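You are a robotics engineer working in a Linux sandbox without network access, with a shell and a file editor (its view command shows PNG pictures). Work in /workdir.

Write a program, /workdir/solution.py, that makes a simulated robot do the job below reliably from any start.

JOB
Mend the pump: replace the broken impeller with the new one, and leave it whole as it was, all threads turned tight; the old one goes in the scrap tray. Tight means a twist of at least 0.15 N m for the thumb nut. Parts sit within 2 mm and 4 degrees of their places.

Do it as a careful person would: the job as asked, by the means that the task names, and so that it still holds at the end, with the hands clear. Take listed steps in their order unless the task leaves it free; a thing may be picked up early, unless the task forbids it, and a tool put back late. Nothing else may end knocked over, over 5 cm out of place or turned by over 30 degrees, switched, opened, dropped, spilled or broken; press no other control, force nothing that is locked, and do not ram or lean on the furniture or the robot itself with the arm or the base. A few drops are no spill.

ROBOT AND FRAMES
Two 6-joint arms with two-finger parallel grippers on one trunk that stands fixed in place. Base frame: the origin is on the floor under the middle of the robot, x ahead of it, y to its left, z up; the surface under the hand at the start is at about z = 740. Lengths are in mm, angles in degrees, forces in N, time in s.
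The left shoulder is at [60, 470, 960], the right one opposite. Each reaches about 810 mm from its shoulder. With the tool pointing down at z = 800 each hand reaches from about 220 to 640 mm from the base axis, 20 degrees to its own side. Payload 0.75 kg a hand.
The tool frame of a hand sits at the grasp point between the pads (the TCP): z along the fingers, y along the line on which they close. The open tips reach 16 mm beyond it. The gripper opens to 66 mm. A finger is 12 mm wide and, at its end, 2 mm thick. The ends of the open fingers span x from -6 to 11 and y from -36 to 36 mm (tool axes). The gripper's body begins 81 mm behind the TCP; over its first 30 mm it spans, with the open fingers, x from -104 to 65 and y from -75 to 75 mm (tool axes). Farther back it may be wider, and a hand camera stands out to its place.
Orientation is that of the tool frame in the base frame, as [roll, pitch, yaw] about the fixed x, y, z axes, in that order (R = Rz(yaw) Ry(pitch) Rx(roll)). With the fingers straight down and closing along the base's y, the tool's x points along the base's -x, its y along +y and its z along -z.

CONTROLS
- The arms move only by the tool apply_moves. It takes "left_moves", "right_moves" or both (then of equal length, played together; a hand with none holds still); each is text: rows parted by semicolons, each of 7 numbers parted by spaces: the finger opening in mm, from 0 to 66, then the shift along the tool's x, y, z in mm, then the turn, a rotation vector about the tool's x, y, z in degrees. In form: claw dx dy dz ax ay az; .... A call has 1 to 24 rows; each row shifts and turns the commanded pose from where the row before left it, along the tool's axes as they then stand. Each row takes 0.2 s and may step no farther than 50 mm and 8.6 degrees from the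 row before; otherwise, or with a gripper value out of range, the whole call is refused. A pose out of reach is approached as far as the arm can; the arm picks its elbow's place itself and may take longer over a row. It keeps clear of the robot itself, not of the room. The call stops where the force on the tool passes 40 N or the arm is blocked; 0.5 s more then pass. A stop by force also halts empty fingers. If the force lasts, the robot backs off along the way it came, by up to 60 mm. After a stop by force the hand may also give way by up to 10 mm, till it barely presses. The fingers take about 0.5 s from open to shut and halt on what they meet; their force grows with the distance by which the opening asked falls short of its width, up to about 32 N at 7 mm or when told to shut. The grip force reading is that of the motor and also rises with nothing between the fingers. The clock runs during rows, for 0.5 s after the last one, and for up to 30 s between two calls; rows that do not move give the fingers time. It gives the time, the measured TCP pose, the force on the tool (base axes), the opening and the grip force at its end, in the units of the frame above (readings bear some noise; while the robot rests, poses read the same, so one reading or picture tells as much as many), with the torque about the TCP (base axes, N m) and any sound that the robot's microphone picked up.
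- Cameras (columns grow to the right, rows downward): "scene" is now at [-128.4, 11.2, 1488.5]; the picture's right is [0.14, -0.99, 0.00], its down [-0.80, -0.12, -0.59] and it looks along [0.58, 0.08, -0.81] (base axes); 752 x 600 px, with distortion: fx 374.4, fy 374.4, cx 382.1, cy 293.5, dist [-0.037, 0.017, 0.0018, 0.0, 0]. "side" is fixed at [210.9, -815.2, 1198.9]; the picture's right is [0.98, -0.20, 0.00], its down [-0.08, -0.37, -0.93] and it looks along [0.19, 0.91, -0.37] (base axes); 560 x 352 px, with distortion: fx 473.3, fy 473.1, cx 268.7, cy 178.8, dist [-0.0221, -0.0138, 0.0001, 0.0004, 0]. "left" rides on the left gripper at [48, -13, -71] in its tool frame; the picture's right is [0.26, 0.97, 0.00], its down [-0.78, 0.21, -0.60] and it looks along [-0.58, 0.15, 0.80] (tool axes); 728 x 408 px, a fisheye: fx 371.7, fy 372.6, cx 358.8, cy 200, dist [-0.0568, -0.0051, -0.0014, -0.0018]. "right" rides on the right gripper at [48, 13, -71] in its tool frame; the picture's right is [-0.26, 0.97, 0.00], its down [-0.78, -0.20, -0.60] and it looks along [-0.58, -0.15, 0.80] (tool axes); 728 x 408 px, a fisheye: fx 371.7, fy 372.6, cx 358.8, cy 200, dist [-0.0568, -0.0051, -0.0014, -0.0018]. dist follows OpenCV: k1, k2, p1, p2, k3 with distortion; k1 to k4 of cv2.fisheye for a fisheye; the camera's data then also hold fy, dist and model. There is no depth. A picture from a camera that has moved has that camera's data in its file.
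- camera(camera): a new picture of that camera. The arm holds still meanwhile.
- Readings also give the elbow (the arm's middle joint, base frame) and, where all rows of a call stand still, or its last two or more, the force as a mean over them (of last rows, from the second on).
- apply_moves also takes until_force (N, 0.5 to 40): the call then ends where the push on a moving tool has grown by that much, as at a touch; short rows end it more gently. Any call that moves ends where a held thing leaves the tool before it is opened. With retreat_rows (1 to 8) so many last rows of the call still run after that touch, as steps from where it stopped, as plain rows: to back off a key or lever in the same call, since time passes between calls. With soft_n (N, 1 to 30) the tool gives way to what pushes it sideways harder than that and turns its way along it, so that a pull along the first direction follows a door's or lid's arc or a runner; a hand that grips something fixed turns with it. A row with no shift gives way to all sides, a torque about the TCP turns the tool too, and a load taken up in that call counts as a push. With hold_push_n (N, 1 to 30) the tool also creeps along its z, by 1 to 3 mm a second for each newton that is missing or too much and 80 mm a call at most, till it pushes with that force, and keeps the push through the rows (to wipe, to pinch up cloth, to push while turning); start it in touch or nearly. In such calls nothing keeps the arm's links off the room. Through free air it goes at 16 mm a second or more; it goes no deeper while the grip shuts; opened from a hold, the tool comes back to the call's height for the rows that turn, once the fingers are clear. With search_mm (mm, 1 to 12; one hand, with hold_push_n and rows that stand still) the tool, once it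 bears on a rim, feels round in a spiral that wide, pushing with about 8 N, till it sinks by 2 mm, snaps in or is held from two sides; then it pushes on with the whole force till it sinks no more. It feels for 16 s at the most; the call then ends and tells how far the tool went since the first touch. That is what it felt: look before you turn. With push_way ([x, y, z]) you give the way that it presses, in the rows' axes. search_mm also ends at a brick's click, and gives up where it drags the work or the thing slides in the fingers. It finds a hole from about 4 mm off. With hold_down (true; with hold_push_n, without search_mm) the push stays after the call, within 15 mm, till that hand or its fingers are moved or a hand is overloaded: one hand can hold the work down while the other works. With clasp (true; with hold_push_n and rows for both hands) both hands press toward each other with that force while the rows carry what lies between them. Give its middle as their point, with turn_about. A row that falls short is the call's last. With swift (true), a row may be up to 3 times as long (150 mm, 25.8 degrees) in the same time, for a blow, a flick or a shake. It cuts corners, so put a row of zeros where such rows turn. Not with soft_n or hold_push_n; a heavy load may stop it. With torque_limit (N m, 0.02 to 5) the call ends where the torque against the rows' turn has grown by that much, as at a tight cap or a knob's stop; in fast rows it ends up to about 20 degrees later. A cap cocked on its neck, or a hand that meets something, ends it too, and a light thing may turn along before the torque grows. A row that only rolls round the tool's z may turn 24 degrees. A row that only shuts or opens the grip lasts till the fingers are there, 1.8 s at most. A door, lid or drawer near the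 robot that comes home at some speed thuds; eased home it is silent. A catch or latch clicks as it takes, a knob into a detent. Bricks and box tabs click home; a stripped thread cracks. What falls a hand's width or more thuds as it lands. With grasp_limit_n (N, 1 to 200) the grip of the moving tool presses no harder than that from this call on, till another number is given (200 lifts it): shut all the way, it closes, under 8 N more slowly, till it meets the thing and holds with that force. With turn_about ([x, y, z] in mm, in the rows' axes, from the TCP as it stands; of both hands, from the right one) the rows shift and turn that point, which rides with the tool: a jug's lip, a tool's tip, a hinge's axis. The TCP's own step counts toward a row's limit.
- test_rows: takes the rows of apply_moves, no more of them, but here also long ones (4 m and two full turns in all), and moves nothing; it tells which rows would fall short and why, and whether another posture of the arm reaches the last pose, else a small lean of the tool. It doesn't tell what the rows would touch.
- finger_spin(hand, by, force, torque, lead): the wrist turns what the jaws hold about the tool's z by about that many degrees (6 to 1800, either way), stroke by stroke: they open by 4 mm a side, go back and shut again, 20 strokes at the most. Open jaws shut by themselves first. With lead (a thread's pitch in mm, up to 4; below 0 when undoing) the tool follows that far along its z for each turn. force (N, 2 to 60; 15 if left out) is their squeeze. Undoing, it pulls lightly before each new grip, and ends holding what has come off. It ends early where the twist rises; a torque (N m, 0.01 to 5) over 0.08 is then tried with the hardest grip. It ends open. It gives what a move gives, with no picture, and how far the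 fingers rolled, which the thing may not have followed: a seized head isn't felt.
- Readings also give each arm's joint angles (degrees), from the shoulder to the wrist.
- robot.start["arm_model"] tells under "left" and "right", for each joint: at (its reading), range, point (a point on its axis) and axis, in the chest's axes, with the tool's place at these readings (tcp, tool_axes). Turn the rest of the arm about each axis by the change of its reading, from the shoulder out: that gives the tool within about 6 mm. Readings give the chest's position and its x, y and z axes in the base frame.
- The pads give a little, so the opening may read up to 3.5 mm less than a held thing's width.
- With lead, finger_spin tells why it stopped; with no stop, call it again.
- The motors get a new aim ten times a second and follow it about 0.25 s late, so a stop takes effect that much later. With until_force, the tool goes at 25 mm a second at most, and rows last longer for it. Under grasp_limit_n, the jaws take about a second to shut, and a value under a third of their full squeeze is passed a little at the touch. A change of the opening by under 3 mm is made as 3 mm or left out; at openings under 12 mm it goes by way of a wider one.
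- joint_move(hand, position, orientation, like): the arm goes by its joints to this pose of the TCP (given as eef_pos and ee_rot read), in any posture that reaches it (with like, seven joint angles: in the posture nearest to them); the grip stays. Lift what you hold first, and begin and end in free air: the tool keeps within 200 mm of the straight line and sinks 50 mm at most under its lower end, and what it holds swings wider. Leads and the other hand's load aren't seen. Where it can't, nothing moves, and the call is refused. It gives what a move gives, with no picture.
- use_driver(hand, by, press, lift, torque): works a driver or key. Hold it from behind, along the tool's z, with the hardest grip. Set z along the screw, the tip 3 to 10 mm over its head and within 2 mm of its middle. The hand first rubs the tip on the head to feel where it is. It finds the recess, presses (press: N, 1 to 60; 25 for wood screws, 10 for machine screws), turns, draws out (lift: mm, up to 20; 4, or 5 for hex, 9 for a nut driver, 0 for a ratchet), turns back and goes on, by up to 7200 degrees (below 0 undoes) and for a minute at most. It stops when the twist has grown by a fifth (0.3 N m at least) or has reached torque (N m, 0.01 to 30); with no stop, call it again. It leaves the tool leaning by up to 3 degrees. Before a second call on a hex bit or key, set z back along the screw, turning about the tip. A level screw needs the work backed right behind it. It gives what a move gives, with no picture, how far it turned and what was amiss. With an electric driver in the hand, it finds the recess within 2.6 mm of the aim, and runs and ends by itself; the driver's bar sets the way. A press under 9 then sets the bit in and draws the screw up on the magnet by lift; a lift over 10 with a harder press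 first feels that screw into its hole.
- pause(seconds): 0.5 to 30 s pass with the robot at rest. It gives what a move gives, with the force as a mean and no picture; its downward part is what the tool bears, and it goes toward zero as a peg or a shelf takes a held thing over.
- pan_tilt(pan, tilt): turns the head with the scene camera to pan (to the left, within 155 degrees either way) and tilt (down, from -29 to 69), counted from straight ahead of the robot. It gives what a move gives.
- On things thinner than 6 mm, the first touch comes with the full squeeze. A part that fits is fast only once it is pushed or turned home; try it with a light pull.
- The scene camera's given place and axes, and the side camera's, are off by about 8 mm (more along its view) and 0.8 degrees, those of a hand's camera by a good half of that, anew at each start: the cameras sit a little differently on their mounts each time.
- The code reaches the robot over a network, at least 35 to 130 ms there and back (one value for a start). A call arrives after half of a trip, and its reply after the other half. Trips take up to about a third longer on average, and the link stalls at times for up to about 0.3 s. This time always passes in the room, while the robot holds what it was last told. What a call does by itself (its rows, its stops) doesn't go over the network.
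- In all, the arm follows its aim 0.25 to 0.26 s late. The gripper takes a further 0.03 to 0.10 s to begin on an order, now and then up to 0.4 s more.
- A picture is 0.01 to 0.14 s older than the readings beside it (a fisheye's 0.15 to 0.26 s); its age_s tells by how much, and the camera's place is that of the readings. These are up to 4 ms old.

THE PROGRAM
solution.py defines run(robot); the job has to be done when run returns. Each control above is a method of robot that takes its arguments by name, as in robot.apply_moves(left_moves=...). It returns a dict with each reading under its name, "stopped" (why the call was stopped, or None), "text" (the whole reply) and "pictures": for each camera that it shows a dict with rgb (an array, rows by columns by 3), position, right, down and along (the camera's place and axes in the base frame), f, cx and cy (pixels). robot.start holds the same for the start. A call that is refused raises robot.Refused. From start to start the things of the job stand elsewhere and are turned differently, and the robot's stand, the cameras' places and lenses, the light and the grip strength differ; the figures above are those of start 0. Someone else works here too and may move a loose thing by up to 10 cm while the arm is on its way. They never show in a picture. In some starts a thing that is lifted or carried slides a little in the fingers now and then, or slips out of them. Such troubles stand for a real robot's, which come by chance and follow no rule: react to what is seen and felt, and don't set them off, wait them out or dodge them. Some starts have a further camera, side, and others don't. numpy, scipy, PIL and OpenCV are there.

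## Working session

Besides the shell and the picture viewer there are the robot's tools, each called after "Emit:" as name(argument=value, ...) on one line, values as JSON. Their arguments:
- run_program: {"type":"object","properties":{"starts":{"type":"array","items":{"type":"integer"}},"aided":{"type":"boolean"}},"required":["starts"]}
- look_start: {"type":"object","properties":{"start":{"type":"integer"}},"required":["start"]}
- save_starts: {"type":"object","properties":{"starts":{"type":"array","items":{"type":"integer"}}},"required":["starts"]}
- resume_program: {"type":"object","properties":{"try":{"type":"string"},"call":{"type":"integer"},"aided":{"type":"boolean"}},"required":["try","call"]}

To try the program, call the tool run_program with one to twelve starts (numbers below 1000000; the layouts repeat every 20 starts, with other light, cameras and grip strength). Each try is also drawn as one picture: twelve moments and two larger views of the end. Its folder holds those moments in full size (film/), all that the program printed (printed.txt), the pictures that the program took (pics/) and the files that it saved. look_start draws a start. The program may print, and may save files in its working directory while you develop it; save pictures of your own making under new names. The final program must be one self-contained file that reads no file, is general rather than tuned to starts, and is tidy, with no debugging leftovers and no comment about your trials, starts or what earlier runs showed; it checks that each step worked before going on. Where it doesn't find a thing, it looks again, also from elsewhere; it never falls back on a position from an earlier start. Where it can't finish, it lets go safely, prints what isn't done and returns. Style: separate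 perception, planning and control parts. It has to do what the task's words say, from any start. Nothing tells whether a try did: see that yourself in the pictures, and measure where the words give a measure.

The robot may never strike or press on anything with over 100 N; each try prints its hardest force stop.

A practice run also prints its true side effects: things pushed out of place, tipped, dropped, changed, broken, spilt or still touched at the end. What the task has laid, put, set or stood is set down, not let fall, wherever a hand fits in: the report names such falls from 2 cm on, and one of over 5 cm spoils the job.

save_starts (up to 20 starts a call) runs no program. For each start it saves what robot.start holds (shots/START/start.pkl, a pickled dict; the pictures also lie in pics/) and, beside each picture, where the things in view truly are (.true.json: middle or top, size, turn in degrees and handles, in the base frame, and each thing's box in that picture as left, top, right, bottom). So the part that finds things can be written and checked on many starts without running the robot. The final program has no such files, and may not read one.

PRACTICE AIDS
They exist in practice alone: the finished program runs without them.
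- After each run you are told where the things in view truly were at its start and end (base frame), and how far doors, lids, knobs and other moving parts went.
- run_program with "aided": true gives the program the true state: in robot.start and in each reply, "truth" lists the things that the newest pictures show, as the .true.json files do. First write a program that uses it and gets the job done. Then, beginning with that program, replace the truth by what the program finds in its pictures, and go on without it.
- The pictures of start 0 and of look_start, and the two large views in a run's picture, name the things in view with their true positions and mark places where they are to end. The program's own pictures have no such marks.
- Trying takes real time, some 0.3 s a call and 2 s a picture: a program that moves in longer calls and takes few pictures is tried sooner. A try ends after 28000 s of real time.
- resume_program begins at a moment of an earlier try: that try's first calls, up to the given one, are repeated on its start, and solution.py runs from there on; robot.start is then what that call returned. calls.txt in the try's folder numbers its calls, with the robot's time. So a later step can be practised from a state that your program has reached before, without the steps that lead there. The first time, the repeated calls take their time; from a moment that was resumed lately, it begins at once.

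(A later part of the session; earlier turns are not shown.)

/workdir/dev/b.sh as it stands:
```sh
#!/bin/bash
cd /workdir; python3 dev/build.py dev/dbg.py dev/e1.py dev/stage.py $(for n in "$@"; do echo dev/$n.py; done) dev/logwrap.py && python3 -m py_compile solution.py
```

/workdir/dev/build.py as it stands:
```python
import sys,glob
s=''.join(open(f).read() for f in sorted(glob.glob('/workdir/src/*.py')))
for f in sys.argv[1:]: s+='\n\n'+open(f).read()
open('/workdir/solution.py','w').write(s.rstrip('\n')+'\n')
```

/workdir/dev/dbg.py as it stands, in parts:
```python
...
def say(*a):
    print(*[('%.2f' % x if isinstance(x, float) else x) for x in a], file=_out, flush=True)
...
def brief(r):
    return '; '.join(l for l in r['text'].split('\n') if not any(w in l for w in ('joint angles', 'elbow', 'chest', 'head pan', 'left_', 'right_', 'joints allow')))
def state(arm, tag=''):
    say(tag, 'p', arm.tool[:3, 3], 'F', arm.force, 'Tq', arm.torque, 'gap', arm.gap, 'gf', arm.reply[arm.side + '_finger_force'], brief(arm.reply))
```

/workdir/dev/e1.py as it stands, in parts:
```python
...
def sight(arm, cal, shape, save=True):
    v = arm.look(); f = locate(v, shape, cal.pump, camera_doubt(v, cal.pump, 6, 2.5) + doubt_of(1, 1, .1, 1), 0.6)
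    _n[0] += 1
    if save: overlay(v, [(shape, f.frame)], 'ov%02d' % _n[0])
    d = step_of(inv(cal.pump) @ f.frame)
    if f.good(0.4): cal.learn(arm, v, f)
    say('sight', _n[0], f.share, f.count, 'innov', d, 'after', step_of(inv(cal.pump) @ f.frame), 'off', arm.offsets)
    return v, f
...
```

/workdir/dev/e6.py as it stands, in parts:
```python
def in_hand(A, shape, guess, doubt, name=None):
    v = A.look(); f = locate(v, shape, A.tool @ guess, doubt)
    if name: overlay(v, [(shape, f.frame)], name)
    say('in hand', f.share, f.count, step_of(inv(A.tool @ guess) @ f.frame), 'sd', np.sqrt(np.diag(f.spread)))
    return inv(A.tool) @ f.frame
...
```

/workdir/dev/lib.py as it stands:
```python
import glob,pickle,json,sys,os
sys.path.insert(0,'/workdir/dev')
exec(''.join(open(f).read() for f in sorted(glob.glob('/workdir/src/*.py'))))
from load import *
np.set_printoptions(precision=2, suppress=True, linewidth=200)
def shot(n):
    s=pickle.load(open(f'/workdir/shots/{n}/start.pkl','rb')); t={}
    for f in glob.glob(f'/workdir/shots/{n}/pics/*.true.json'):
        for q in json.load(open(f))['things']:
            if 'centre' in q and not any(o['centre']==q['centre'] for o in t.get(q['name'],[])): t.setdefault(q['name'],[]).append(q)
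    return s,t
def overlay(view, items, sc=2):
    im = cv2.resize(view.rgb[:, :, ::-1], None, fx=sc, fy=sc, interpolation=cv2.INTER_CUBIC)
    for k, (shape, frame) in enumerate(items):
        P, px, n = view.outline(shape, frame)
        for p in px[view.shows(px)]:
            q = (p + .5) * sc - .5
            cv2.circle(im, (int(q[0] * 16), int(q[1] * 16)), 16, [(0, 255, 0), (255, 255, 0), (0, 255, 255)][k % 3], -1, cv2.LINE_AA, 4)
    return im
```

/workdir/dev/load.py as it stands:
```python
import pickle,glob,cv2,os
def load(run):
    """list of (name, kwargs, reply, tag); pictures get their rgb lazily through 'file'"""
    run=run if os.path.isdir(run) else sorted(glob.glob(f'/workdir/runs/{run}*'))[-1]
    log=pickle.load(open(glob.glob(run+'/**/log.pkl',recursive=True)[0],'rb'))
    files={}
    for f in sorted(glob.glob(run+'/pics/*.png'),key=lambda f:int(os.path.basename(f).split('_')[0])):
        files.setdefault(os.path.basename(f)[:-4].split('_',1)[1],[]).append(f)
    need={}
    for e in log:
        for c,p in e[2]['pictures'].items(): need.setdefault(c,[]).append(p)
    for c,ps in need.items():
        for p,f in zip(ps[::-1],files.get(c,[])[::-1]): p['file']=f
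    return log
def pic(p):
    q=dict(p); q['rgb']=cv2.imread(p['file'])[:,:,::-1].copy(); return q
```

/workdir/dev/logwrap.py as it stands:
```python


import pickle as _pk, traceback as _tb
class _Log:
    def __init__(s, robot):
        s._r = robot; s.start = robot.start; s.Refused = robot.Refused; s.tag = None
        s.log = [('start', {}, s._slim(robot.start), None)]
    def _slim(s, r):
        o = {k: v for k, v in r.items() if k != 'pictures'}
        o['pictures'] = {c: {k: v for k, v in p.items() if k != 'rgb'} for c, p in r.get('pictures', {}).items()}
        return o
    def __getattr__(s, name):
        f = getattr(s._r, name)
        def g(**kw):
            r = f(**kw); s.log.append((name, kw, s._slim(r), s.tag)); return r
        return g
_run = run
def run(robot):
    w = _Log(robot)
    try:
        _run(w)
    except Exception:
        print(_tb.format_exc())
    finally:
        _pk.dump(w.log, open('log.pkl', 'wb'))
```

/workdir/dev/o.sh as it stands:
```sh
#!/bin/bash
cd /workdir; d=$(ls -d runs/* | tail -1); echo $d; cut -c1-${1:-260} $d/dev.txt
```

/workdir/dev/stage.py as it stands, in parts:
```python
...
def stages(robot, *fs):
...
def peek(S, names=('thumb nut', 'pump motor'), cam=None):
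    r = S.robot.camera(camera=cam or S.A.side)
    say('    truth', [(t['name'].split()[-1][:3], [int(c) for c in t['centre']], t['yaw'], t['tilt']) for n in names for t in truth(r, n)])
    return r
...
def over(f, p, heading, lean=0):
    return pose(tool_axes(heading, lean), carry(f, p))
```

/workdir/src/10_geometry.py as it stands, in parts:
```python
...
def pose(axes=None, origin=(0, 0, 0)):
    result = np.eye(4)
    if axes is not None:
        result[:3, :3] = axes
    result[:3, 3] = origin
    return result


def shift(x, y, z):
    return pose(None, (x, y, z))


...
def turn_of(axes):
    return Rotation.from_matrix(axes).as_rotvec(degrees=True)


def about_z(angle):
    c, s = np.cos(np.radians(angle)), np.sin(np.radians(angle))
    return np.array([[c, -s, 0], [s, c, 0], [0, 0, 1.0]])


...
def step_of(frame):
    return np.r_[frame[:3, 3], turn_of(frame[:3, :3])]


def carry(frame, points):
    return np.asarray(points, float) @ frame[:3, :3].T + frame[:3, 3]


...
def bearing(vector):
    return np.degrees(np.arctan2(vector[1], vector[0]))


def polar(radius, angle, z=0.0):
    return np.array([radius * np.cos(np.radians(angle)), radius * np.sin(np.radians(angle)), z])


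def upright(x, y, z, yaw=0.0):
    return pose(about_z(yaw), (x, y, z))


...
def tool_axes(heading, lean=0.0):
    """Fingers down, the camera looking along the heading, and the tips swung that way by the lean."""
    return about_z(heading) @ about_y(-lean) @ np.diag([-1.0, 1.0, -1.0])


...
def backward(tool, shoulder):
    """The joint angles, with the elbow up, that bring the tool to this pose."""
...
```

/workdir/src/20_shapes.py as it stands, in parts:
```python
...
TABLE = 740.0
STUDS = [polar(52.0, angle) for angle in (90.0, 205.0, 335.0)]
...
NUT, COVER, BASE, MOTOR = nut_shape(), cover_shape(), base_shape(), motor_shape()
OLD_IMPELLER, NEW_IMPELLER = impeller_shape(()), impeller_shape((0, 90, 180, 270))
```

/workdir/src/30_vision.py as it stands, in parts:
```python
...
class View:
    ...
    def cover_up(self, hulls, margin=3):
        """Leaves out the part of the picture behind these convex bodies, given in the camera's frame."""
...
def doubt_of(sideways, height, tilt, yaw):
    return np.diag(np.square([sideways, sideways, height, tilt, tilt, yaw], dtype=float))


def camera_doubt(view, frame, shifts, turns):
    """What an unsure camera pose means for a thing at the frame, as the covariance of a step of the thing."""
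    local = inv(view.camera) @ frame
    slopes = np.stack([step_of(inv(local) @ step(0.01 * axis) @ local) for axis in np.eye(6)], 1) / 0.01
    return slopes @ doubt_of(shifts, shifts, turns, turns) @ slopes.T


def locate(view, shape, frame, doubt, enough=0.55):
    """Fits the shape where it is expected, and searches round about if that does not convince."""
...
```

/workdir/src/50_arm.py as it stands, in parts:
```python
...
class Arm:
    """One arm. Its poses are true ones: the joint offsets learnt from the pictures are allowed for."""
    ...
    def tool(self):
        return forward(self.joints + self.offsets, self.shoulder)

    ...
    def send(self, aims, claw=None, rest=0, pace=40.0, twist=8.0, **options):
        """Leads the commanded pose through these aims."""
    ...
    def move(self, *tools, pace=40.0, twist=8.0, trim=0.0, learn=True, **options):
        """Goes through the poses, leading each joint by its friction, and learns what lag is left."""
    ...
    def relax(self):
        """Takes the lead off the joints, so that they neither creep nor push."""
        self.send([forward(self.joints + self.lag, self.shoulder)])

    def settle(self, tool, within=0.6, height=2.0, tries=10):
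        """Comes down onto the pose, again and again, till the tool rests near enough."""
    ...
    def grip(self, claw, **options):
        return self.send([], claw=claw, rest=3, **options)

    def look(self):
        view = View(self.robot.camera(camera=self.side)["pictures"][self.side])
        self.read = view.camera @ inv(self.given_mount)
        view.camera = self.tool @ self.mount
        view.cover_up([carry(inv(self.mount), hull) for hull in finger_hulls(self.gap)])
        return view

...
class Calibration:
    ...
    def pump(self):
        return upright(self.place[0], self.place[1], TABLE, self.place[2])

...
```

View /workdir/view/a.png

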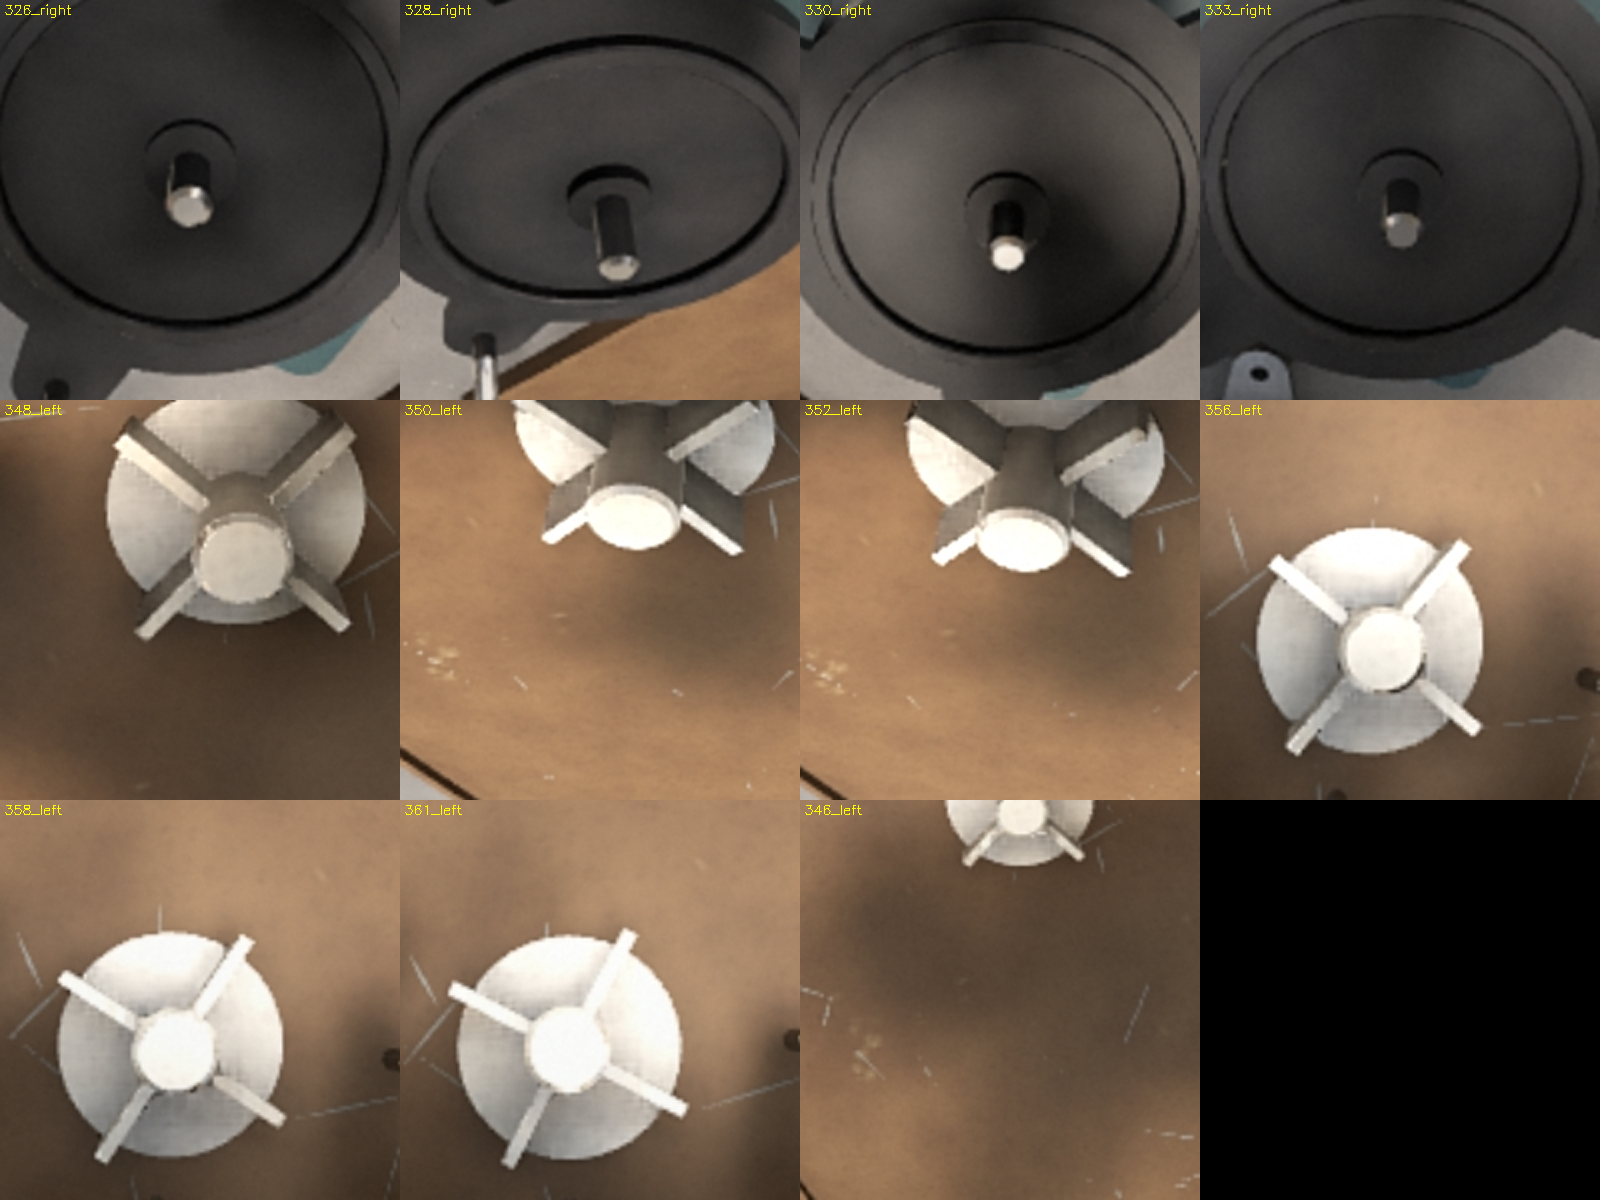

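```bash
cd /workdir && python3 - <<'EOF'
import sys; sys.path.insert(0,'dev')
from lib import *
log=load('019_start0')
for e in log[-20:]:
    r=e[2]
    if 'left_eef_pos' in r: print(e[0],len(e[1].get('left_moves','').split(';')),r['time'],r['left_eef_pos'],r['left_ee_rot'],r['left_joint angles'],r['left_force'],r['stopped'],[l for l in r['text'].split('\n') if not l.startswith(('left_','right_','time','chest','head'))])
print(log[0][2].get('arm_model',shot(0)[0]['arm_model'])['left']['range'])
EOF
```

```text
apply_moves 15 519.8 [351.8, 54.3, 898.4] [-179.4, -1.7, 71.4] [55.3, 35.3, 0.0, 68.7, -1.1, 77.5, -53.0] [-7.2, 9.4, -1.1] None ["left joints allow a turn about the tool's z of: [120.0, -220.0]"]
apply_moves 11 522.8 [312.0, 264.3, 898.9] [179.2, -0.9, 140.9] [39.7, 2.7, 0.0, 119.2, -0.9, 59.1, 1.0] [4.7, -4.8, -0.3] None ["left joints allow a turn about the tool's z of: [170.0, -170.0]"]
apply_moves 5 524.5 [312.5, 263.0, 800.0] [179.5, -0.8, 140.7] [39.7, 15.9, 0.0, 124.9, -0.8, 40.0, 0.9] [0.6, -0.3, 3.8] None ["left joints allow a turn about the tool's z of: [170.0, -170.0]"]
apply_moves 7 526.5 [298.6, 272.7, 804.0] [-179.6, 27.8, 141.2] [39.5, 5.8, 0.0, 149.2, -0.6, -2.6, 1.2] [4.7, -2.7, -3.9] None ["left joints allow a turn about the tool's z of: [190.0, -190.0]"]
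apply_moves 15 527.4 [296.4, 275.4, 802.4] [-179.1, 26.7, 142.6] [39.5, 5.7, 0.0, 149.2, 2.4, -1.6, -0.6] [0.3, 0.3, -3.0] None ["left hand out of reach, approached as far as the arm can: row 1 (row 1: the arm can't take that pose from this posture; short by 2.0 mm and 4.0 degrees)", "left joints allow a turn about the tool's z of: [190.0, -210.0]"]
apply_moves 24 533.2 [310.9, 265.1, 810.4] [179.5, -27.4, -38.7] [39.0, 6.0, 0.0, 145.9, -155.7, -0.8, -24.0] [4.1, -3.9, -3.0] None ["left joints allow a turn about the tool's z of: [170.0, -150.0]"]
apply_moves 1 534.0 [310.8, 265.2, 810.4] [179.6, -27.4, -38.8] [39.0, 5.9, 0.0, 145.9, -155.8, -0.8, -24.0] [4.1, -3.3, -2.5] None ["left joints allow a turn about the tool's z of: [170.0, -150.0]"]
apply_moves 17 535.0 [307.9, 262.5, 811.8] [-176.2, -28.3, -47.4] [40.2, 5.6, 0.0, 146.8, -160.5, 1.0, -25.9] [3.6, -2.8, -2.5] None ['left hand out of reach, approached as far as the arm can: row 2 (row 2: joint 4 at its end (1 is at the shoulder); short by 2.0 mm and 8.0 degrees)', "left joints allow a turn about the tool's z of: [160.0, -240.0]"]
apply_moves 24 536.0 [304.0, 261.5, 811.8] [-174.2, -30.1, -50.8] [41.0, 5.4, 0.0, 148.5, -170.4, 4.6, -18.1] [4.3, -3.5, -3.3] None ['left hand out of reach, approached as far as the arm can: row 1 (row 1: joint 4 at its end (1 is at the shoulder); short by 3.0 mm and 4.0 degrees)', "left joints allow a turn about the tool's z of: [160.0, -200.0]"]
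apply_moves 5 536.8 [302.7, 260.8, 812.7] [-172.6, -29.7, -55.0] [41.0, 5.1, 0.0, 148.6, -175.5, 4.2, -16.7] [3.6, -2.2, -4.6] None ['left hand out of reach, approached as far as the arm can: row 1 (row 1: joint 4 at its end (1 is at the shoulder); short by 2.0 mm and 4.0 degrees)', "left joints allow a turn about the tool's z of: [150.0, -200.0]"]
pause 1 538.0 [302.3, 261.0, 812.7] [-172.6, -29.6, -55.0] [41.0, 5.0, 0.0, 148.6, -175.4, 4.0, -16.8] [3.0, -2.4, -5.1] None []
[[-175.0, 175.0], [-104.0, 70.0], [0.0, 0.0], [2.0, 178.0], [-175.0, 175.0], [-105.0, 126.0], [-175.0, 175.0]]
```

```bash
cd /workdir
cat > dev/e11.py <<'EOF'
def hull_of(held, r, z0, z1): return carry(held, [polar(r, a, z) for a in range(0, 360, 20) for z in (z0, z1)])
def s_pick_new(S):
    A = S.A = S.L; cal = S.cal; p = cal.pump[:3, 3]; az = bearing(p - A.shoulder); names = ('pump motor', 'new impeller')
    for back, z, dy in ((60, 950, 0), (50, 900, 50), (50, 900, -50)):
        A.move(pose(tool_axes(az + dy), p - polar(back, az + dy) + (0, 0, z - TABLE)), rest=2); sight(A, cal, MOTOR, False)
    N = upright(309, 265, 746, 24); h = bearing(N[:3, 3] - A.shoulder)
    A.move(over(N, (0, 0, 160), h), claw=34); A.move(over(N, (0, 0, 60), h), rest=2)
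    v = A.look(); f = locate(v, NEW_IMPELLER, N, doubt_of(4, 2, .7, 4)); say('imp', f.share, f.count, step_of(f.frame), np.sqrt(np.diag(f.spread))); overlay(v, [(NEW_IMPELLER, f.frame)], 'a')
    N = upright(*f.frame[:2, 3], 746, bearing(f.frame[:, 0])); G = over(N, (0, 0, 31), h); say('settle', A.settle(G)); A.relax()
    A.grip(0, grasp_limit_n=200); state(A, 'grip'); held = inv(A.tool) @ N; peek(S, names)
    A.move(shift(0, 0, 130) @ G, pace=20, rest=2)
    S.held = in_hand(A, NEW_IMPELLER, held, doubt_of(2, 2, 3, 3), 'b'); peek(S, names); say('tool', step_of(A.tool), 'imp', step_of(A.tool @ S.held))
    del S.A
def both(S, A, shape, hulls, target, name=None):
    cal = S.cal
    v = A.look(); g = locate(v, shape, A.tool @ S.held, doubt_of(.7, .7, 1.5, 1.5)); S.held = inv(A.tool) @ g.frame
    v.cover_up([carry(inv(A.mount), hull_of(S.held, *h)) for h in hulls])
    f = locate(v, target, cal.pump, camera_doubt(v, cal.pump, 2, 1) + doubt_of(1, 1, .1, 1))
    if name: overlay(v, [(target, f.frame)], name)
    say('   both', g.share, g.count, f.share, f.count, 'rel', step_of(inv(f.frame) @ g.frame))
    return f.frame
def s_try_new(S):
    A = S.A = S.L; cal = S.cal; h = bearing(cal.pump[:3, 3] - A.shoulder); names = ('pump motor', 'new impeller')
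    def goal(f, z, off=(0, 0)):
        T = over(f, (0, 0, z), h); foot = carry(T, S.held[:3, 3])
        return shift(*(T[:3, 3] - foot + (*off, 0))) @ T
    A.move(goal(cal.pump, 125), rest=2); A.move(goal(cal.pump, 95), rest=2)
    for off in ((0, 0), (1, 0), (0, 1.5), (-2, 0), (0, -2.5), (3, 0), (0, 0)):
        F = both(S, A, NEW_IMPELLER, [(23, 0, 14), (8, 0, 22)], MOTOR, 'c')
        e = A.settle(goal(F, 89, off)); F = both(S, A, NEW_IMPELLER, [(23, 0, 14), (8, 0, 22)], MOTOR); zs = []; T = goal(F, 89); T = shift(*(A.tool[:2, 3] - T[:2, 3]), 0) @ T
        for z in (83, 77):
            A.move(shift(0, 0, z - 89) @ T, pace=2, learn=False); zs.append(carry(inv(F) @ A.tool, S.held[:3, 3]))
        say('off', off, 'e', e, 'feet', *zs, 'F', A.force, brief(A.reply)); both(S, A, NEW_IMPELLER, [(23, 0, 14), (8, 0, 22)], MOTOR); peek(S, names)
        A.move(shift(0, 0, 6) @ T, pace=4, rest=2, learn=False); say('   ', brief(A.reply))
    del S.A
def run(robot): stages(robot, s_old, s_scrap, s_pick_new, s_try_new)
EOF
dev/b.sh e5 e6 e8 e9 e10 e11; grep " 510.0 s" runs/019_start0/calls.txt
```

```text
292 510.0 s pause
```

Emit:
resume_program(try="019_start0", call=292, aided=true)

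```text
start 0: the program ran to its end; ended at 623 s after 120 calls; force stops 0; side effects: impeller new is still touched; picture: runs/020_start0/film.png
truly, at the start (base frame, mm): pump motor middle [335.0, 4.0, 784.0], turned -74.0 degrees; pump cover middle [347.0, 5.0, 835.0], turned -74.0 degrees; new impeller middle [309.0, 265.0, 757.0], turned 24.0 degrees; thumb nut middle [385.0, 18.0, 831.0], turned -74.0 degrees; thumb nut middle [301.0, 43.0, 831.0], turned -74.0 degrees; thumb nut middle [327.0, -47.0, 831.0], turned -74.0 degrees; broken impeller middle [334.0, 5.0, 822.0], turned -74.0 degrees; scrap tray top [509.0, -221.0, 744.0], turned 78.0 degrees; brown parts board middle [379.0, 228.0, 749.0], turned -91.0 degrees; scrap tray middle [509.0, -221.0, 755.0], turned -102.0 degrees; folded work shorts middle [412.0, 537.0, 764.0], turned -89.0 degrees; folded work shorts middle [402.0, 532.0, 748.0], turned -91.0 degrees; blue work shorts middle [714.0, 286.0, 774.0], its own corners (two of the hem, then the upper outer ends) [[668.0, 296.0, 741.0], [677.0, 167.0, 741.0], [781.0, 168.0, 745.0], [807.0, 316.0, 742.0]], the middle of its top edge [734.0, 211.0, 741.0], 18% lying open; black plug middle [310.0, -418.0, 770.0], turned -90.0 degrees; green plug middle [348.0, -418.0, 770.0], turned -90.0 degrees
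truly, at the end (base frame, mm): pump motor middle [335.0, 4.0, 784.0], turned -74.0 degrees; pump cover middle [414.0, -135.0, 768.0], turned -78.0 degrees; new impeller middle [336.0, 3.0, 847.0], turned 4.0 degrees; thumb nut middle [332.0, -238.0, 758.0], turned -19.0 degrees; thumb nut middle [334.0, -303.0, 758.0], turned -142.0 degrees; thumb nut middle [330.0, -171.0, 758.0], turned -53.0 degrees; broken impeller middle [506.0, -220.0, 755.0], turned -106.0 degrees; scrap tray top [510.0, -222.0, 744.0], turned 78.0 degrees; green plug middle [348.0, -418.0, 770.0], turned -90.0 degrees; black plug middle [310.0, -418.0, 770.0], turned -90.0 degrees; brown plug middle [386.0, -418.0, 770.0], turned -90.0 degrees; blue plug middle [424.0, -418.0, 770.0], turned -90.0 degrees; brown parts board middle [379.0, 228.0, 749.0], turned -91.0 degrees; scrap tray middle [510.0, -222.0, 755.0], turned -102.0 degrees; pump leaflet middle [718.0, -102.0, 873.0], turned -90.0 degrees
```

```bash
cd /workdir && dev/o.sh
```

```text
runs/020_start0
== s_pick_new
sight 1 0.89 302 innov [-1.69  8.12 -1.2   0.97  0.49  0.56] after [-0.03  0.04  0.01  0.03  0.05  0.01] off [ 0.05 -1.17  1.57 -1.04 -1.59  0.87]
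sight 2 0.93 255 innov [ 0.06 -0.48  0.66  0.12 -0.01  0.08] after [ 0.03 -0.17  0.27  0.04 -0.01  0.04] off [ 0.15 -1.11  1.52 -1.12 -1.59  1.09]
sight 3 0.92 269 innov [-0.45  0.5   0.02  0.16  0.23 -0.01] after [-0.31  0.35  0.06  0.11  0.16 -0.01] off [ 0.18 -1.14  1.58 -1.19 -1.67  1.12]
imp 0.86 175 [307.01 268.23 745.44   0.04  -0.02  24.08] [0.14 0.14 0.38 0.32 0.32 0.26]
settle [ 0.25 -0.16 -0.19  2.  ]
grip p [305.97 268.35 776.69] F [-1.5  1.1 -0.7] Tq [-0.1  -0.02 -0.07] gap 12.70 gf 32.00 time: 533.0
    truth [('mot', [335, 4, 784], -74.0, 0), ('imp', [309, 264, 757], 24.0, 0)]
in hand 0.62 77 [-0.72  0.07 -0.04  0.46  1.4  -1.32] sd [0.21 0.19 0.41 0.91 0.75 0.62]
    truth [('mot', [335, 4, 784], -74.0, 0), ('imp', [309, 263, 891], 23.0, 0)]
tool [ 305.62  266.64  907.16  -60.67 -168.79    0.58] imp [305.78 266.06 876.44  -0.2    1.91  22.5 ]
CHECKPOINT s_pick_new calls 256 time 536.80
== s_try_new
   both 0.70 76 0.91 117 rel [-1.32 -1.75 94.16 -0.72  1.63 77.33]
   both 0.71 75 0.91 112 rel [-0.17  0.66 89.25 -0.87  1.06 77.76]
off (0, 0) e [ 0.33  0.05 -0.54  4.  ] feet [ 0.44  1.08 84.05] [ 0.92  1.04 83.18] F [ 0.7 -0.4 10.5] time: 553.1
   both 0.71 76 0.94 108 rel [ 0.52  0.2  82.86 -0.71  1.49 77.73]
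    truth [('mot', [335, 4, 784], -74.0, 0), ('imp', [335, 3, 834], 4.0, 0)]
    time: 555.0
   both 0.61 76 0.91 111 rel [-1.45  0.23 89.69 -0.08  2.46 77.64]
   both 0.74 76 0.88 117 rel [ 0.96  1.54 91.58 -0.55  1.34 77.59]
off (1, 0) e [ 0.57 -0.41  1.    5.  ] feet [ 2.67  2.07 87.51] [ 3.39  2.65 85.14] F [ 2.1 -5.8 10.2] time: 570.5
   both 0.76 76 0.90 111 rel [ 3.08  1.89 84.36 -0.65  0.81 77.49]
    truth [('mot', [335, 4, 784], -74.0, 0), ('imp', [338, 1, 835], 4.0, 1)]
    time: 572.4
   both 0.69 75 0.88 117 rel [ 0.47  1.69 93.4  -0.22  1.67 77.41]
   both 0.72 74 0.92 111 rel [-0.55  0.44 89.57 -0.41  1.24 77.45]
off (0, 1.5) e [-0.31 -0.23 -1.14  1.  ] feet [ 0.18 -0.24 83.91] [ 0.66  0.04 82.64] F [-3.3  4.7  2.9] time: 579.5
   both 0.72 75 0.97 106 rel [-0.42 -0.51 80.75 -0.81  1.34 77.41]
    truth [('mot', [335, 4, 784], -74.0, 0), ('imp', [335, 4, 831], 4.0, 0)]
    time: 581.5
   both 0.74 74 0.93 112 rel [-2.27 -0.91 90.68 -0.49  1.84 77.2 ]
   both 0.70 74 0.92 114 rel [-0.78 -2.22 90.29 -0.59  1.73 77.53]
off (-2, 0) e [-0.44 -0.22  0.34  1.  ] feet [ 0.57 -1.59 88.37] [-0.11 -1.18 84.18] F [ 3.2 -4.7 11.5] time: 588.9
   both 0.73 74 0.93 110 rel [ 0.17 -1.68 83.68 -0.62  1.15 77.43]
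    truth [('mot', [335, 4, 784], -74.0, 0), ('imp', [334, 3, 834], 4.0, 0)]
    time: 590.7
   both 0.69 75 0.92 113 rel [-1.82 -2.12 91.51 -0.44  1.88 77.55]
   both 0.68 74 0.91 113 rel [ 1.34 -0.   90.45 -0.6   1.91 77.32]
off (0, -2.5) e [0.14 0.54 0.67 1.  ] feet [ 1.59  0.1  84.87] [ 2.25  0.29 84.89] F [-1.2  0.9  8.5] time: 598.0
   both 0.70 74 0.91 109 rel [ 2.16 -0.17 84.59 -0.74  1.38 77.5 ]
    truth [('mot', [335, 4, 784], -74.0, 0), ('imp', [336, 1, 835], 4.0, 0)]
    time: 599.9
   both 0.69 74 0.88 118 rel [ 1.75 -0.24 93.43 -0.65  1.59 77.35]
   both 0.76 74 0.85 116 rel [ 0.35  3.45 90.26 -0.77  1.46 77.29]
off (3, 0) e [-0.03  0.29 -0.12  2.  ] feet [ 1.14  3.71 86.24] [ 2.61  4.24 85.57] F [-0.3 -0.3  6.8] time: 609.0
   both 0.76 74 0.88 110 rel [ 2.8   3.45 84.69 -1.02  0.71 77.4 ]
    truth [('mot', [335, 4, 784], -74.0, 0), ('imp', [339, 2, 835], 4.0, 1)]
    time: 610.9
   both 0.66 74 0.89 114 rel [-0.42  3.08 91.3  -0.6   1.66 77.4 ]
   both 0.73 74 0.89 113 rel [ 0.12  0.91 90.55 -0.88  1.46 77.56]
off (0, 0) e [ 0.45 -0.23  0.42  2.  ] feet [ 0.62  1.34 87.37] [ 1.63  1.88 85.21] F [ 1.  -2.3  8.5] time: 620.5
   both 0.72 75 0.93 108 rel [ 2.07  1.08 84.66 -1.01  1.05 77.62]
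    truth [('mot', [335, 4, 784], -74.0, 0), ('imp', [337, 2, 835], 4.0, 0)]
    time: 622.3
CHECKPOINT s_try_new calls 354 time 623.40
```

```bash
cd /workdir
cat > dev/t3.py <<'EOF'
from lib import *
for n in range(20):
    s,t=shot(n); m=t['pump motor'][0]; W=upright(*m['centre'][:2],740,m['yaw'])
    sh=[np.array(s['chest position'])+s['arm_model'][k]['point'][1] for k in('left','right')]
    r=lambda p:'%3d/%3d'%tuple(norm(np.array(p[:2])-q[:2]) for q in sh)
    tr=[q for q in t['scrap tray']][0]; b=t['brown parts board'][0]; ni=t['new impeller'][0]
    print('%2d'%n,'pump',np.array(m['centre'][:2],int),int(m['yaw']),r(m['centre']),'nuts',*[r(carry(W,S)) for S in STUDS],'new',np.array(ni['centre'][:2],int),r(ni['centre']),'tray',np.array(tr['centre'][:2],int),r(tr['centre']),'board',np.array(b['centre'][:2],int),'side' in s['pictures'])
EOF
python3 dev/t3.py; cat dev/map.py
```

```text
 0 pump [335   4] -74 541/548 nuts 556/586 490/567 582/499 new [309 265] 322/776 tray [ 509 -221] 824/513 board [379 228] True
 1 pump [314   7] -73 528/540 nuts 541/578 477/560 570/491 new [368 306] 348/834 tray [ 339 -194] 720/392 board [400 240] True
from lib import *
ims=[]; S=2.6
for n in range(20):
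    s,t=shot(n); v=View(s['pictures']['scene'])
    X,Y=np.meshgrid(np.arange(800,130,-S),np.arange(480,-480,-S),indexing='ij')
    px=v.pixels(np.stack([X,Y,np.full_like(X,740)],-1)).astype(np.float32)
    im=cv2.remap(v.rgb[:,:,::-1],px[...,0],px[...,1],cv2.INTER_LINEAR).copy()
    P=lambda x,y:(int((480-y)/S),int((800-x)/S))
    for sg in (1,-1): cv2.circle(im,P(60,470*sg),int(590/S),(0,255,0),1)
    for k,l in t.items():
        for q in l:
            if k in('pump motor','brown parts board','scrap tray','pump leaflet'):
                c=np.array([[1,1],[1,-1],[-1,-1],[-1,1]])*q['size'][:2]/2; c=c@about_z(q['yaw'])[:2,:2].T+q['centre'][:2]
                cv2.polylines(im,[np.array([P(*p) for p in c])],True,(255,0,255),1)
            if k in('thumb nut','new impeller'): cv2.circle(im,P(*q['centre'][:2]),2,(0,255,255),-1)
    cv2.putText(im,str(n),(4,16),0,.6,(0,255,255),2); ims.append(im)
cv2.imwrite('view/a.png',np.vstack([np.hstack(ims[k:k+4]) for k in range(0,20,4)]))
print(s['arm_model']['left'])Traceback (most recent call last):
  File "/workdir/dev/t3.py", line 6, in <module>
    tr=[q for q in t['scrap tray']][0]; b=t['brown parts board'][0]; ni=t['new impeller'][0]
                   ~^^^^^^^^^^^^^^
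KeyError: 'scrap tray'
```

```bash
cd /workdir && sed -i "s/tr=\[q for q in t\['scrap tray'\]\]\[0\]/tr=t.get('scrap tray',[dict(centre=[0,0])])[0]/; s/ni=t\['new impeller'\]\[0\]/ni=t.get('new impeller',[dict(centre=[0,0])])[0]/" dev/t3.py && python3 dev/t3.py && python3 dev/map.py >/dev/null
```

```text
 0 pump [335   4] -74 541/548 nuts 556/586 490/567 582/499 new [309 265] 322/776 tray [ 509 -221] 824/513 board [379 228] True
 1 pump [314   7] -73 528/540 nuts 541/578 477/560 570/491 new [368 306] 348/834 tray [ 339 -194] 720/392 board [400 240] True
 2 pump [468 -80] -75 684/564 nuts 705/610 632/570 721/523 new [500 193] 519/795 tray [0 0] 473/473 board [560 137] True
 3 pump [418 -97] -117 670/516 nuts 715/534 628/556 677/465 new [457 161] 503/745 tray [ 333 -290] 807/326 board [400 127] True
 4 pump [424 -44] -77 629/560 nuts 651/602 577/572 666/515 new [517 238] 512/842 tray [0 0] 473/473 board [552 175] True
 5 pump [ 489 -101] -126 714/565 nuts 764/580 680/607 708/515 new [352 146] 436/681 tray [ 506 -320] 907/470 board [370 133] True
 6 pump [369  68] -72 507/620 nuts 526/659 455/637 545/572 new [507 336] 466/921 tray [ 427 -126] 700/503 board [450 290] True
 7 pump [425 -45] -80 631/560 nuts 655/601 579/575 665/513 new [485 201] 502/794 tray [ 383 -234] 774/400 board [450 190] True
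 8 pump [331 -42] -100 579/506 nuts 612/528 528/543 604/454 new [361 206] 400/739 tray [ 386 -233] 774/403 board [400 190] True
 9 pump [387 -74] -99 634/513 nuts 669/541 584/544 658/461 new [453 178] 489/757 tray [ 503 -265] 858/488 board [450 140] True
10 pump [453  27] -101 592/633 nuts 634/659 546/666 605/581 new [459 282] 441/851 tray [ 379 -179] 723/431 board [450 240] True
11 pump [ 550 -130] -41 774/596 nuts 767/647 732/565 824/589 new [494 127] 553/738 tray [ 543 -339] 942/500 board [450  90] True
12 pump [414 -94] -99 665/516 nuts 701/547 616/544 688/465 new [406 178] 452/734 tray [ 358 -281] 807/352 board [398 128] True
13 pump [422  57] -122 549/639 nuts 599/643 516/685 544/591 new [513 314] 479/905 tray [ 404 -144] 703/473 board [445 279] True
14 pump [431  67] -106 547/652 nuts 592/671 505/691 556/600 new [446 300] 421/861 tray [ 475 -143] 740/528 board [405 283] True
15 pump [441  19] -59 590/619 nuts 601/668 540/618 634/583 new [420 258] 417/812 tray [ 530 -216] 831/534 board [450 240] True
16 pump [414 -89] -77 661/520 nuts 680/563 609/530 699/476 new [480 167] 517/763 tray [ 377 -299] 831/360 board [451 136] True
17 pump [356 -40] -58 589/521 nuts 590/570 544/523 638/484 new [428 222] 443/783 tray [ 434 -239] 801/439 board [391 181] True
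18 pump [386  67] -104 518/628 nuts 560/645 473/667 531/576 new [457 346] 415/907 tray [ 328 -151] 676/416 board [399 286] True
19 pump [330  19] -69 525/558 nuts 536/599 475/574 568/511 new [350 251] 363/777 tray [ 392 -194] 742/431 board [400 240] True
```

View /workdir/view/a.png

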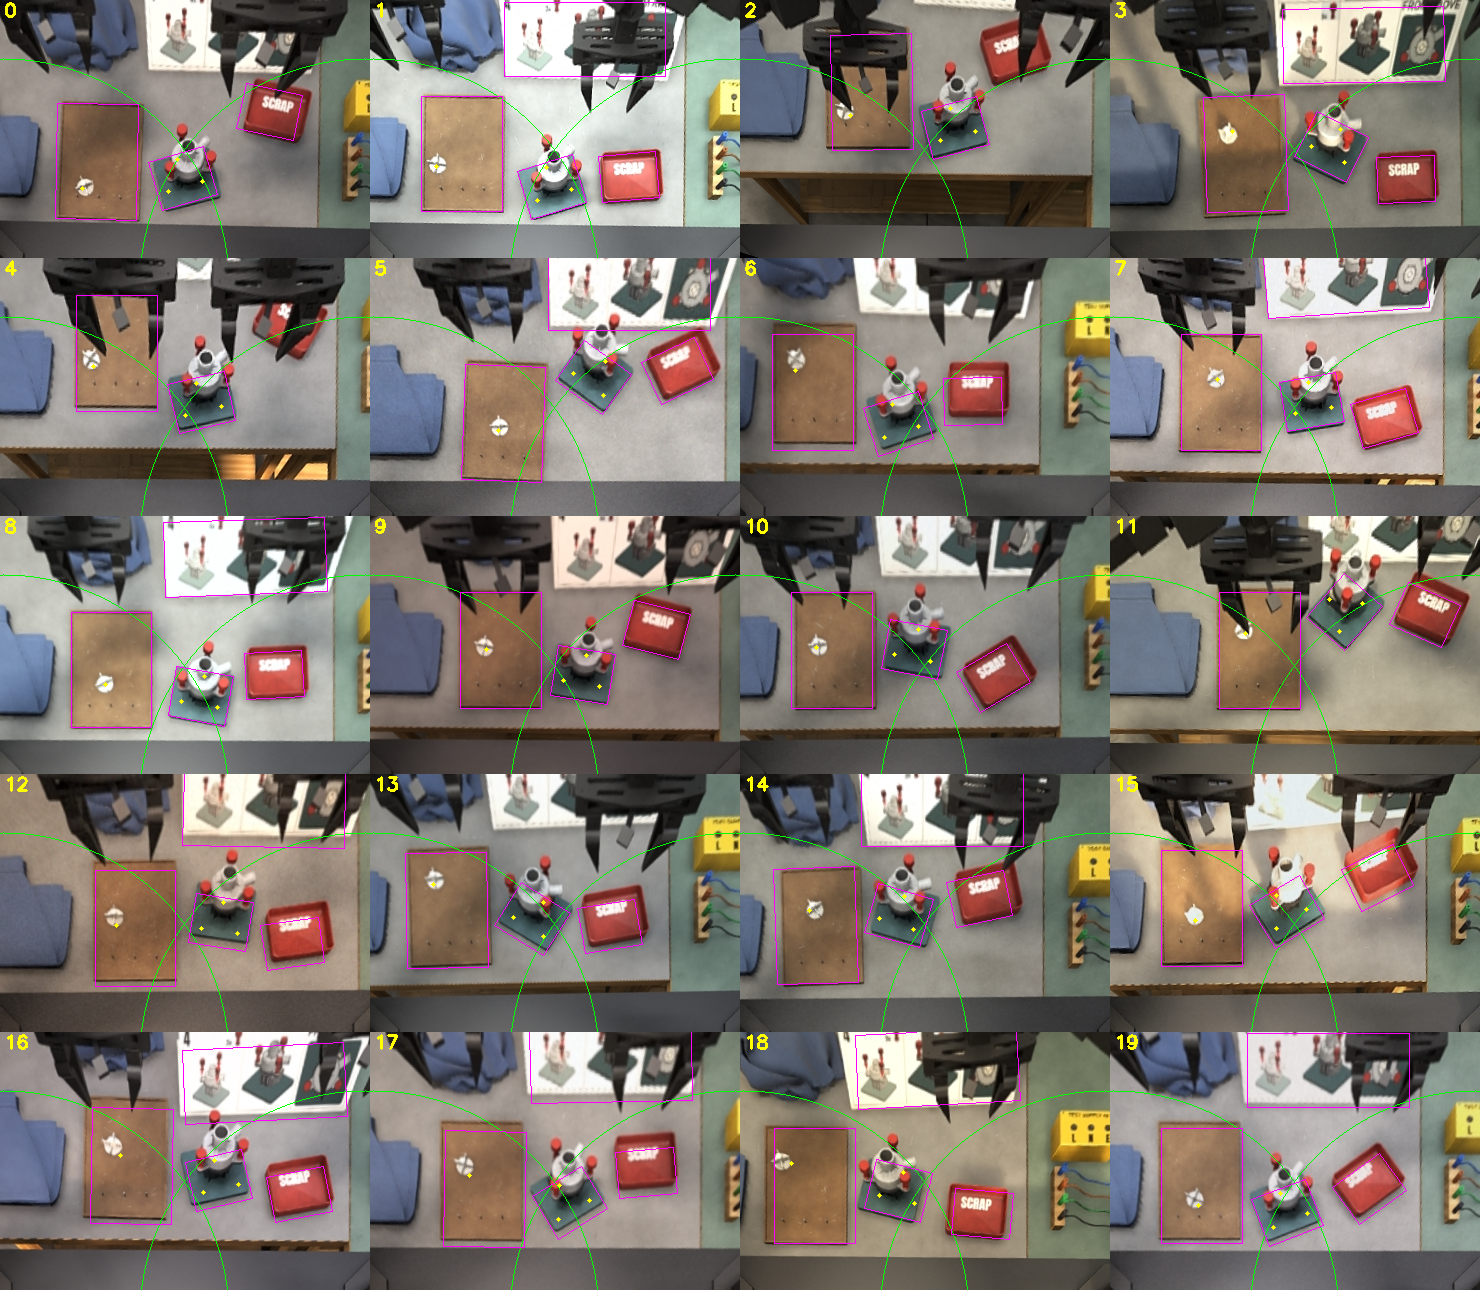

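```bash
cd /workdir && cat > dev/e12.py <<'EOF'
def run(robot):
    A = Arm(robot, 'right'); A.offsets[:] = 0; az = 5
    def at(r, z, lean=0): return pose(tool_axes(az, lean), A.shoulder * (1, 1, 0) + polar(r, az, z))
    A.send([at(400, 1000), at(500, 900)], rest=3)
    def rep(tag):
        q = backward(A.aim, A.shoulder); e = about_z(-az) @ (A.read[:3, 3] - A.aim[:3, 3])
        say(tag, 'elbow %.1f' % q[2], 'dq', A.joints - q, 'dp', e, 'dr', turn_of(inv(A.aim[:3, :3]) @ A.read[:3, :3])[1].round(2), 'F', about_z(-az) @ A.force, 'OUT' if 'out of reach' in A.reply['text'] else '', A.reply['time'])
    for r in (540, 560, 570, 578, 584, 590, 594):
        A.send([at(r, 885)], pace=10); rep('%d out ' % r)
        for k in range(2):
            A.send([at(r, 856)], pace=5); rep('%d down' % r)
            if k == 0: A.send([], rest=10); rep('%d rest' % r)
            A.send([at(r, 885)], pace=5); rep('%d up  ' % r)
EOF
dev/b.sh e12
```

```text
(no output)
```

Emit:
run_program(starts=[7], aided=true)

```text
start 7: the program ran to its end; ended at 77 s after 43 calls; force stops 0; side effects: none; picture: runs/021_start7/film.png
truly, at the start (base frame, mm): pump motor middle [425.0, -45.0, 784.0], turned -80.0 degrees; pump cover middle [437.0, -45.0, 835.0], turned -80.0 degrees; new impeller middle [485.0, 201.0, 757.0], turned -54.0 degrees; thumb nut middle [476.0, -36.0, 831.0], turned -80.0 degrees; thumb nut middle [395.0, -2.0, 831.0], turned -80.0 degrees; thumb nut middle [411.0, -95.0, 831.0], turned -80.0 degrees; scrap tray top [383.0, -234.0, 744.0], turned 106.0 degrees; scrap tray middle [383.0, -234.0, 755.0], turned -74.0 degrees; brown plug middle [436.0, -468.0, 770.0], turned -90.0 degrees; blue plug middle [474.0, -468.0, 770.0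], turned -90.0 degrees; green plug middle [398.0, -468.0, 770.0], turned -90.0 degrees; brown parts board middle [450.0, 190.0, 749.0], turned -90.0 degrees; black plug middle [360.0, -468.0, 770.0], turned -90.0 degrees; pump leaflet middle [754.0, -135.0, 873.0], turned -86.0 degrees
truly, at the end (base frame, mm): pump motor middle [425.0, -45.0, 784.0], turned -80.0 degrees; pump cover middle [437.0, -45.0, 835.0], turned -80.0 degrees; new impeller middle [485.0, 201.0, 757.0], turned -54.0 degrees; thumb nut middle [476.0, -36.0, 831.0], turned -80.0 degrees; thumb nut middle [395.0, -2.0, 831.0], turned -80.0 degrees; thumb nut middle [411.0, -95.0, 831.0], turned -80.0 degrees; scrap tray top [383.0, -234.0, 744.0], turned 106.0 degrees; blue plug middle [474.0, -468.0, 770.0], turned -90.0 degrees; brown plug middle [436.0, -468.0, 770.0], turned -90.0 degrees; green plug middle [398.0, -468.0, 770.0], turned -90.0 degrees; brown parts board middle [450.0, 190.0, 749.0], turned -90.0 degrees; pump leaflet middle [754.0, -135.0, 873.0], turned -86.0 degrees; black plug middle [360.0, -468.0, 770.0], turned -90.0 degrees; scrap tray middle [383.0, -234.0, 755.0], turned -74.0 degrees
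```

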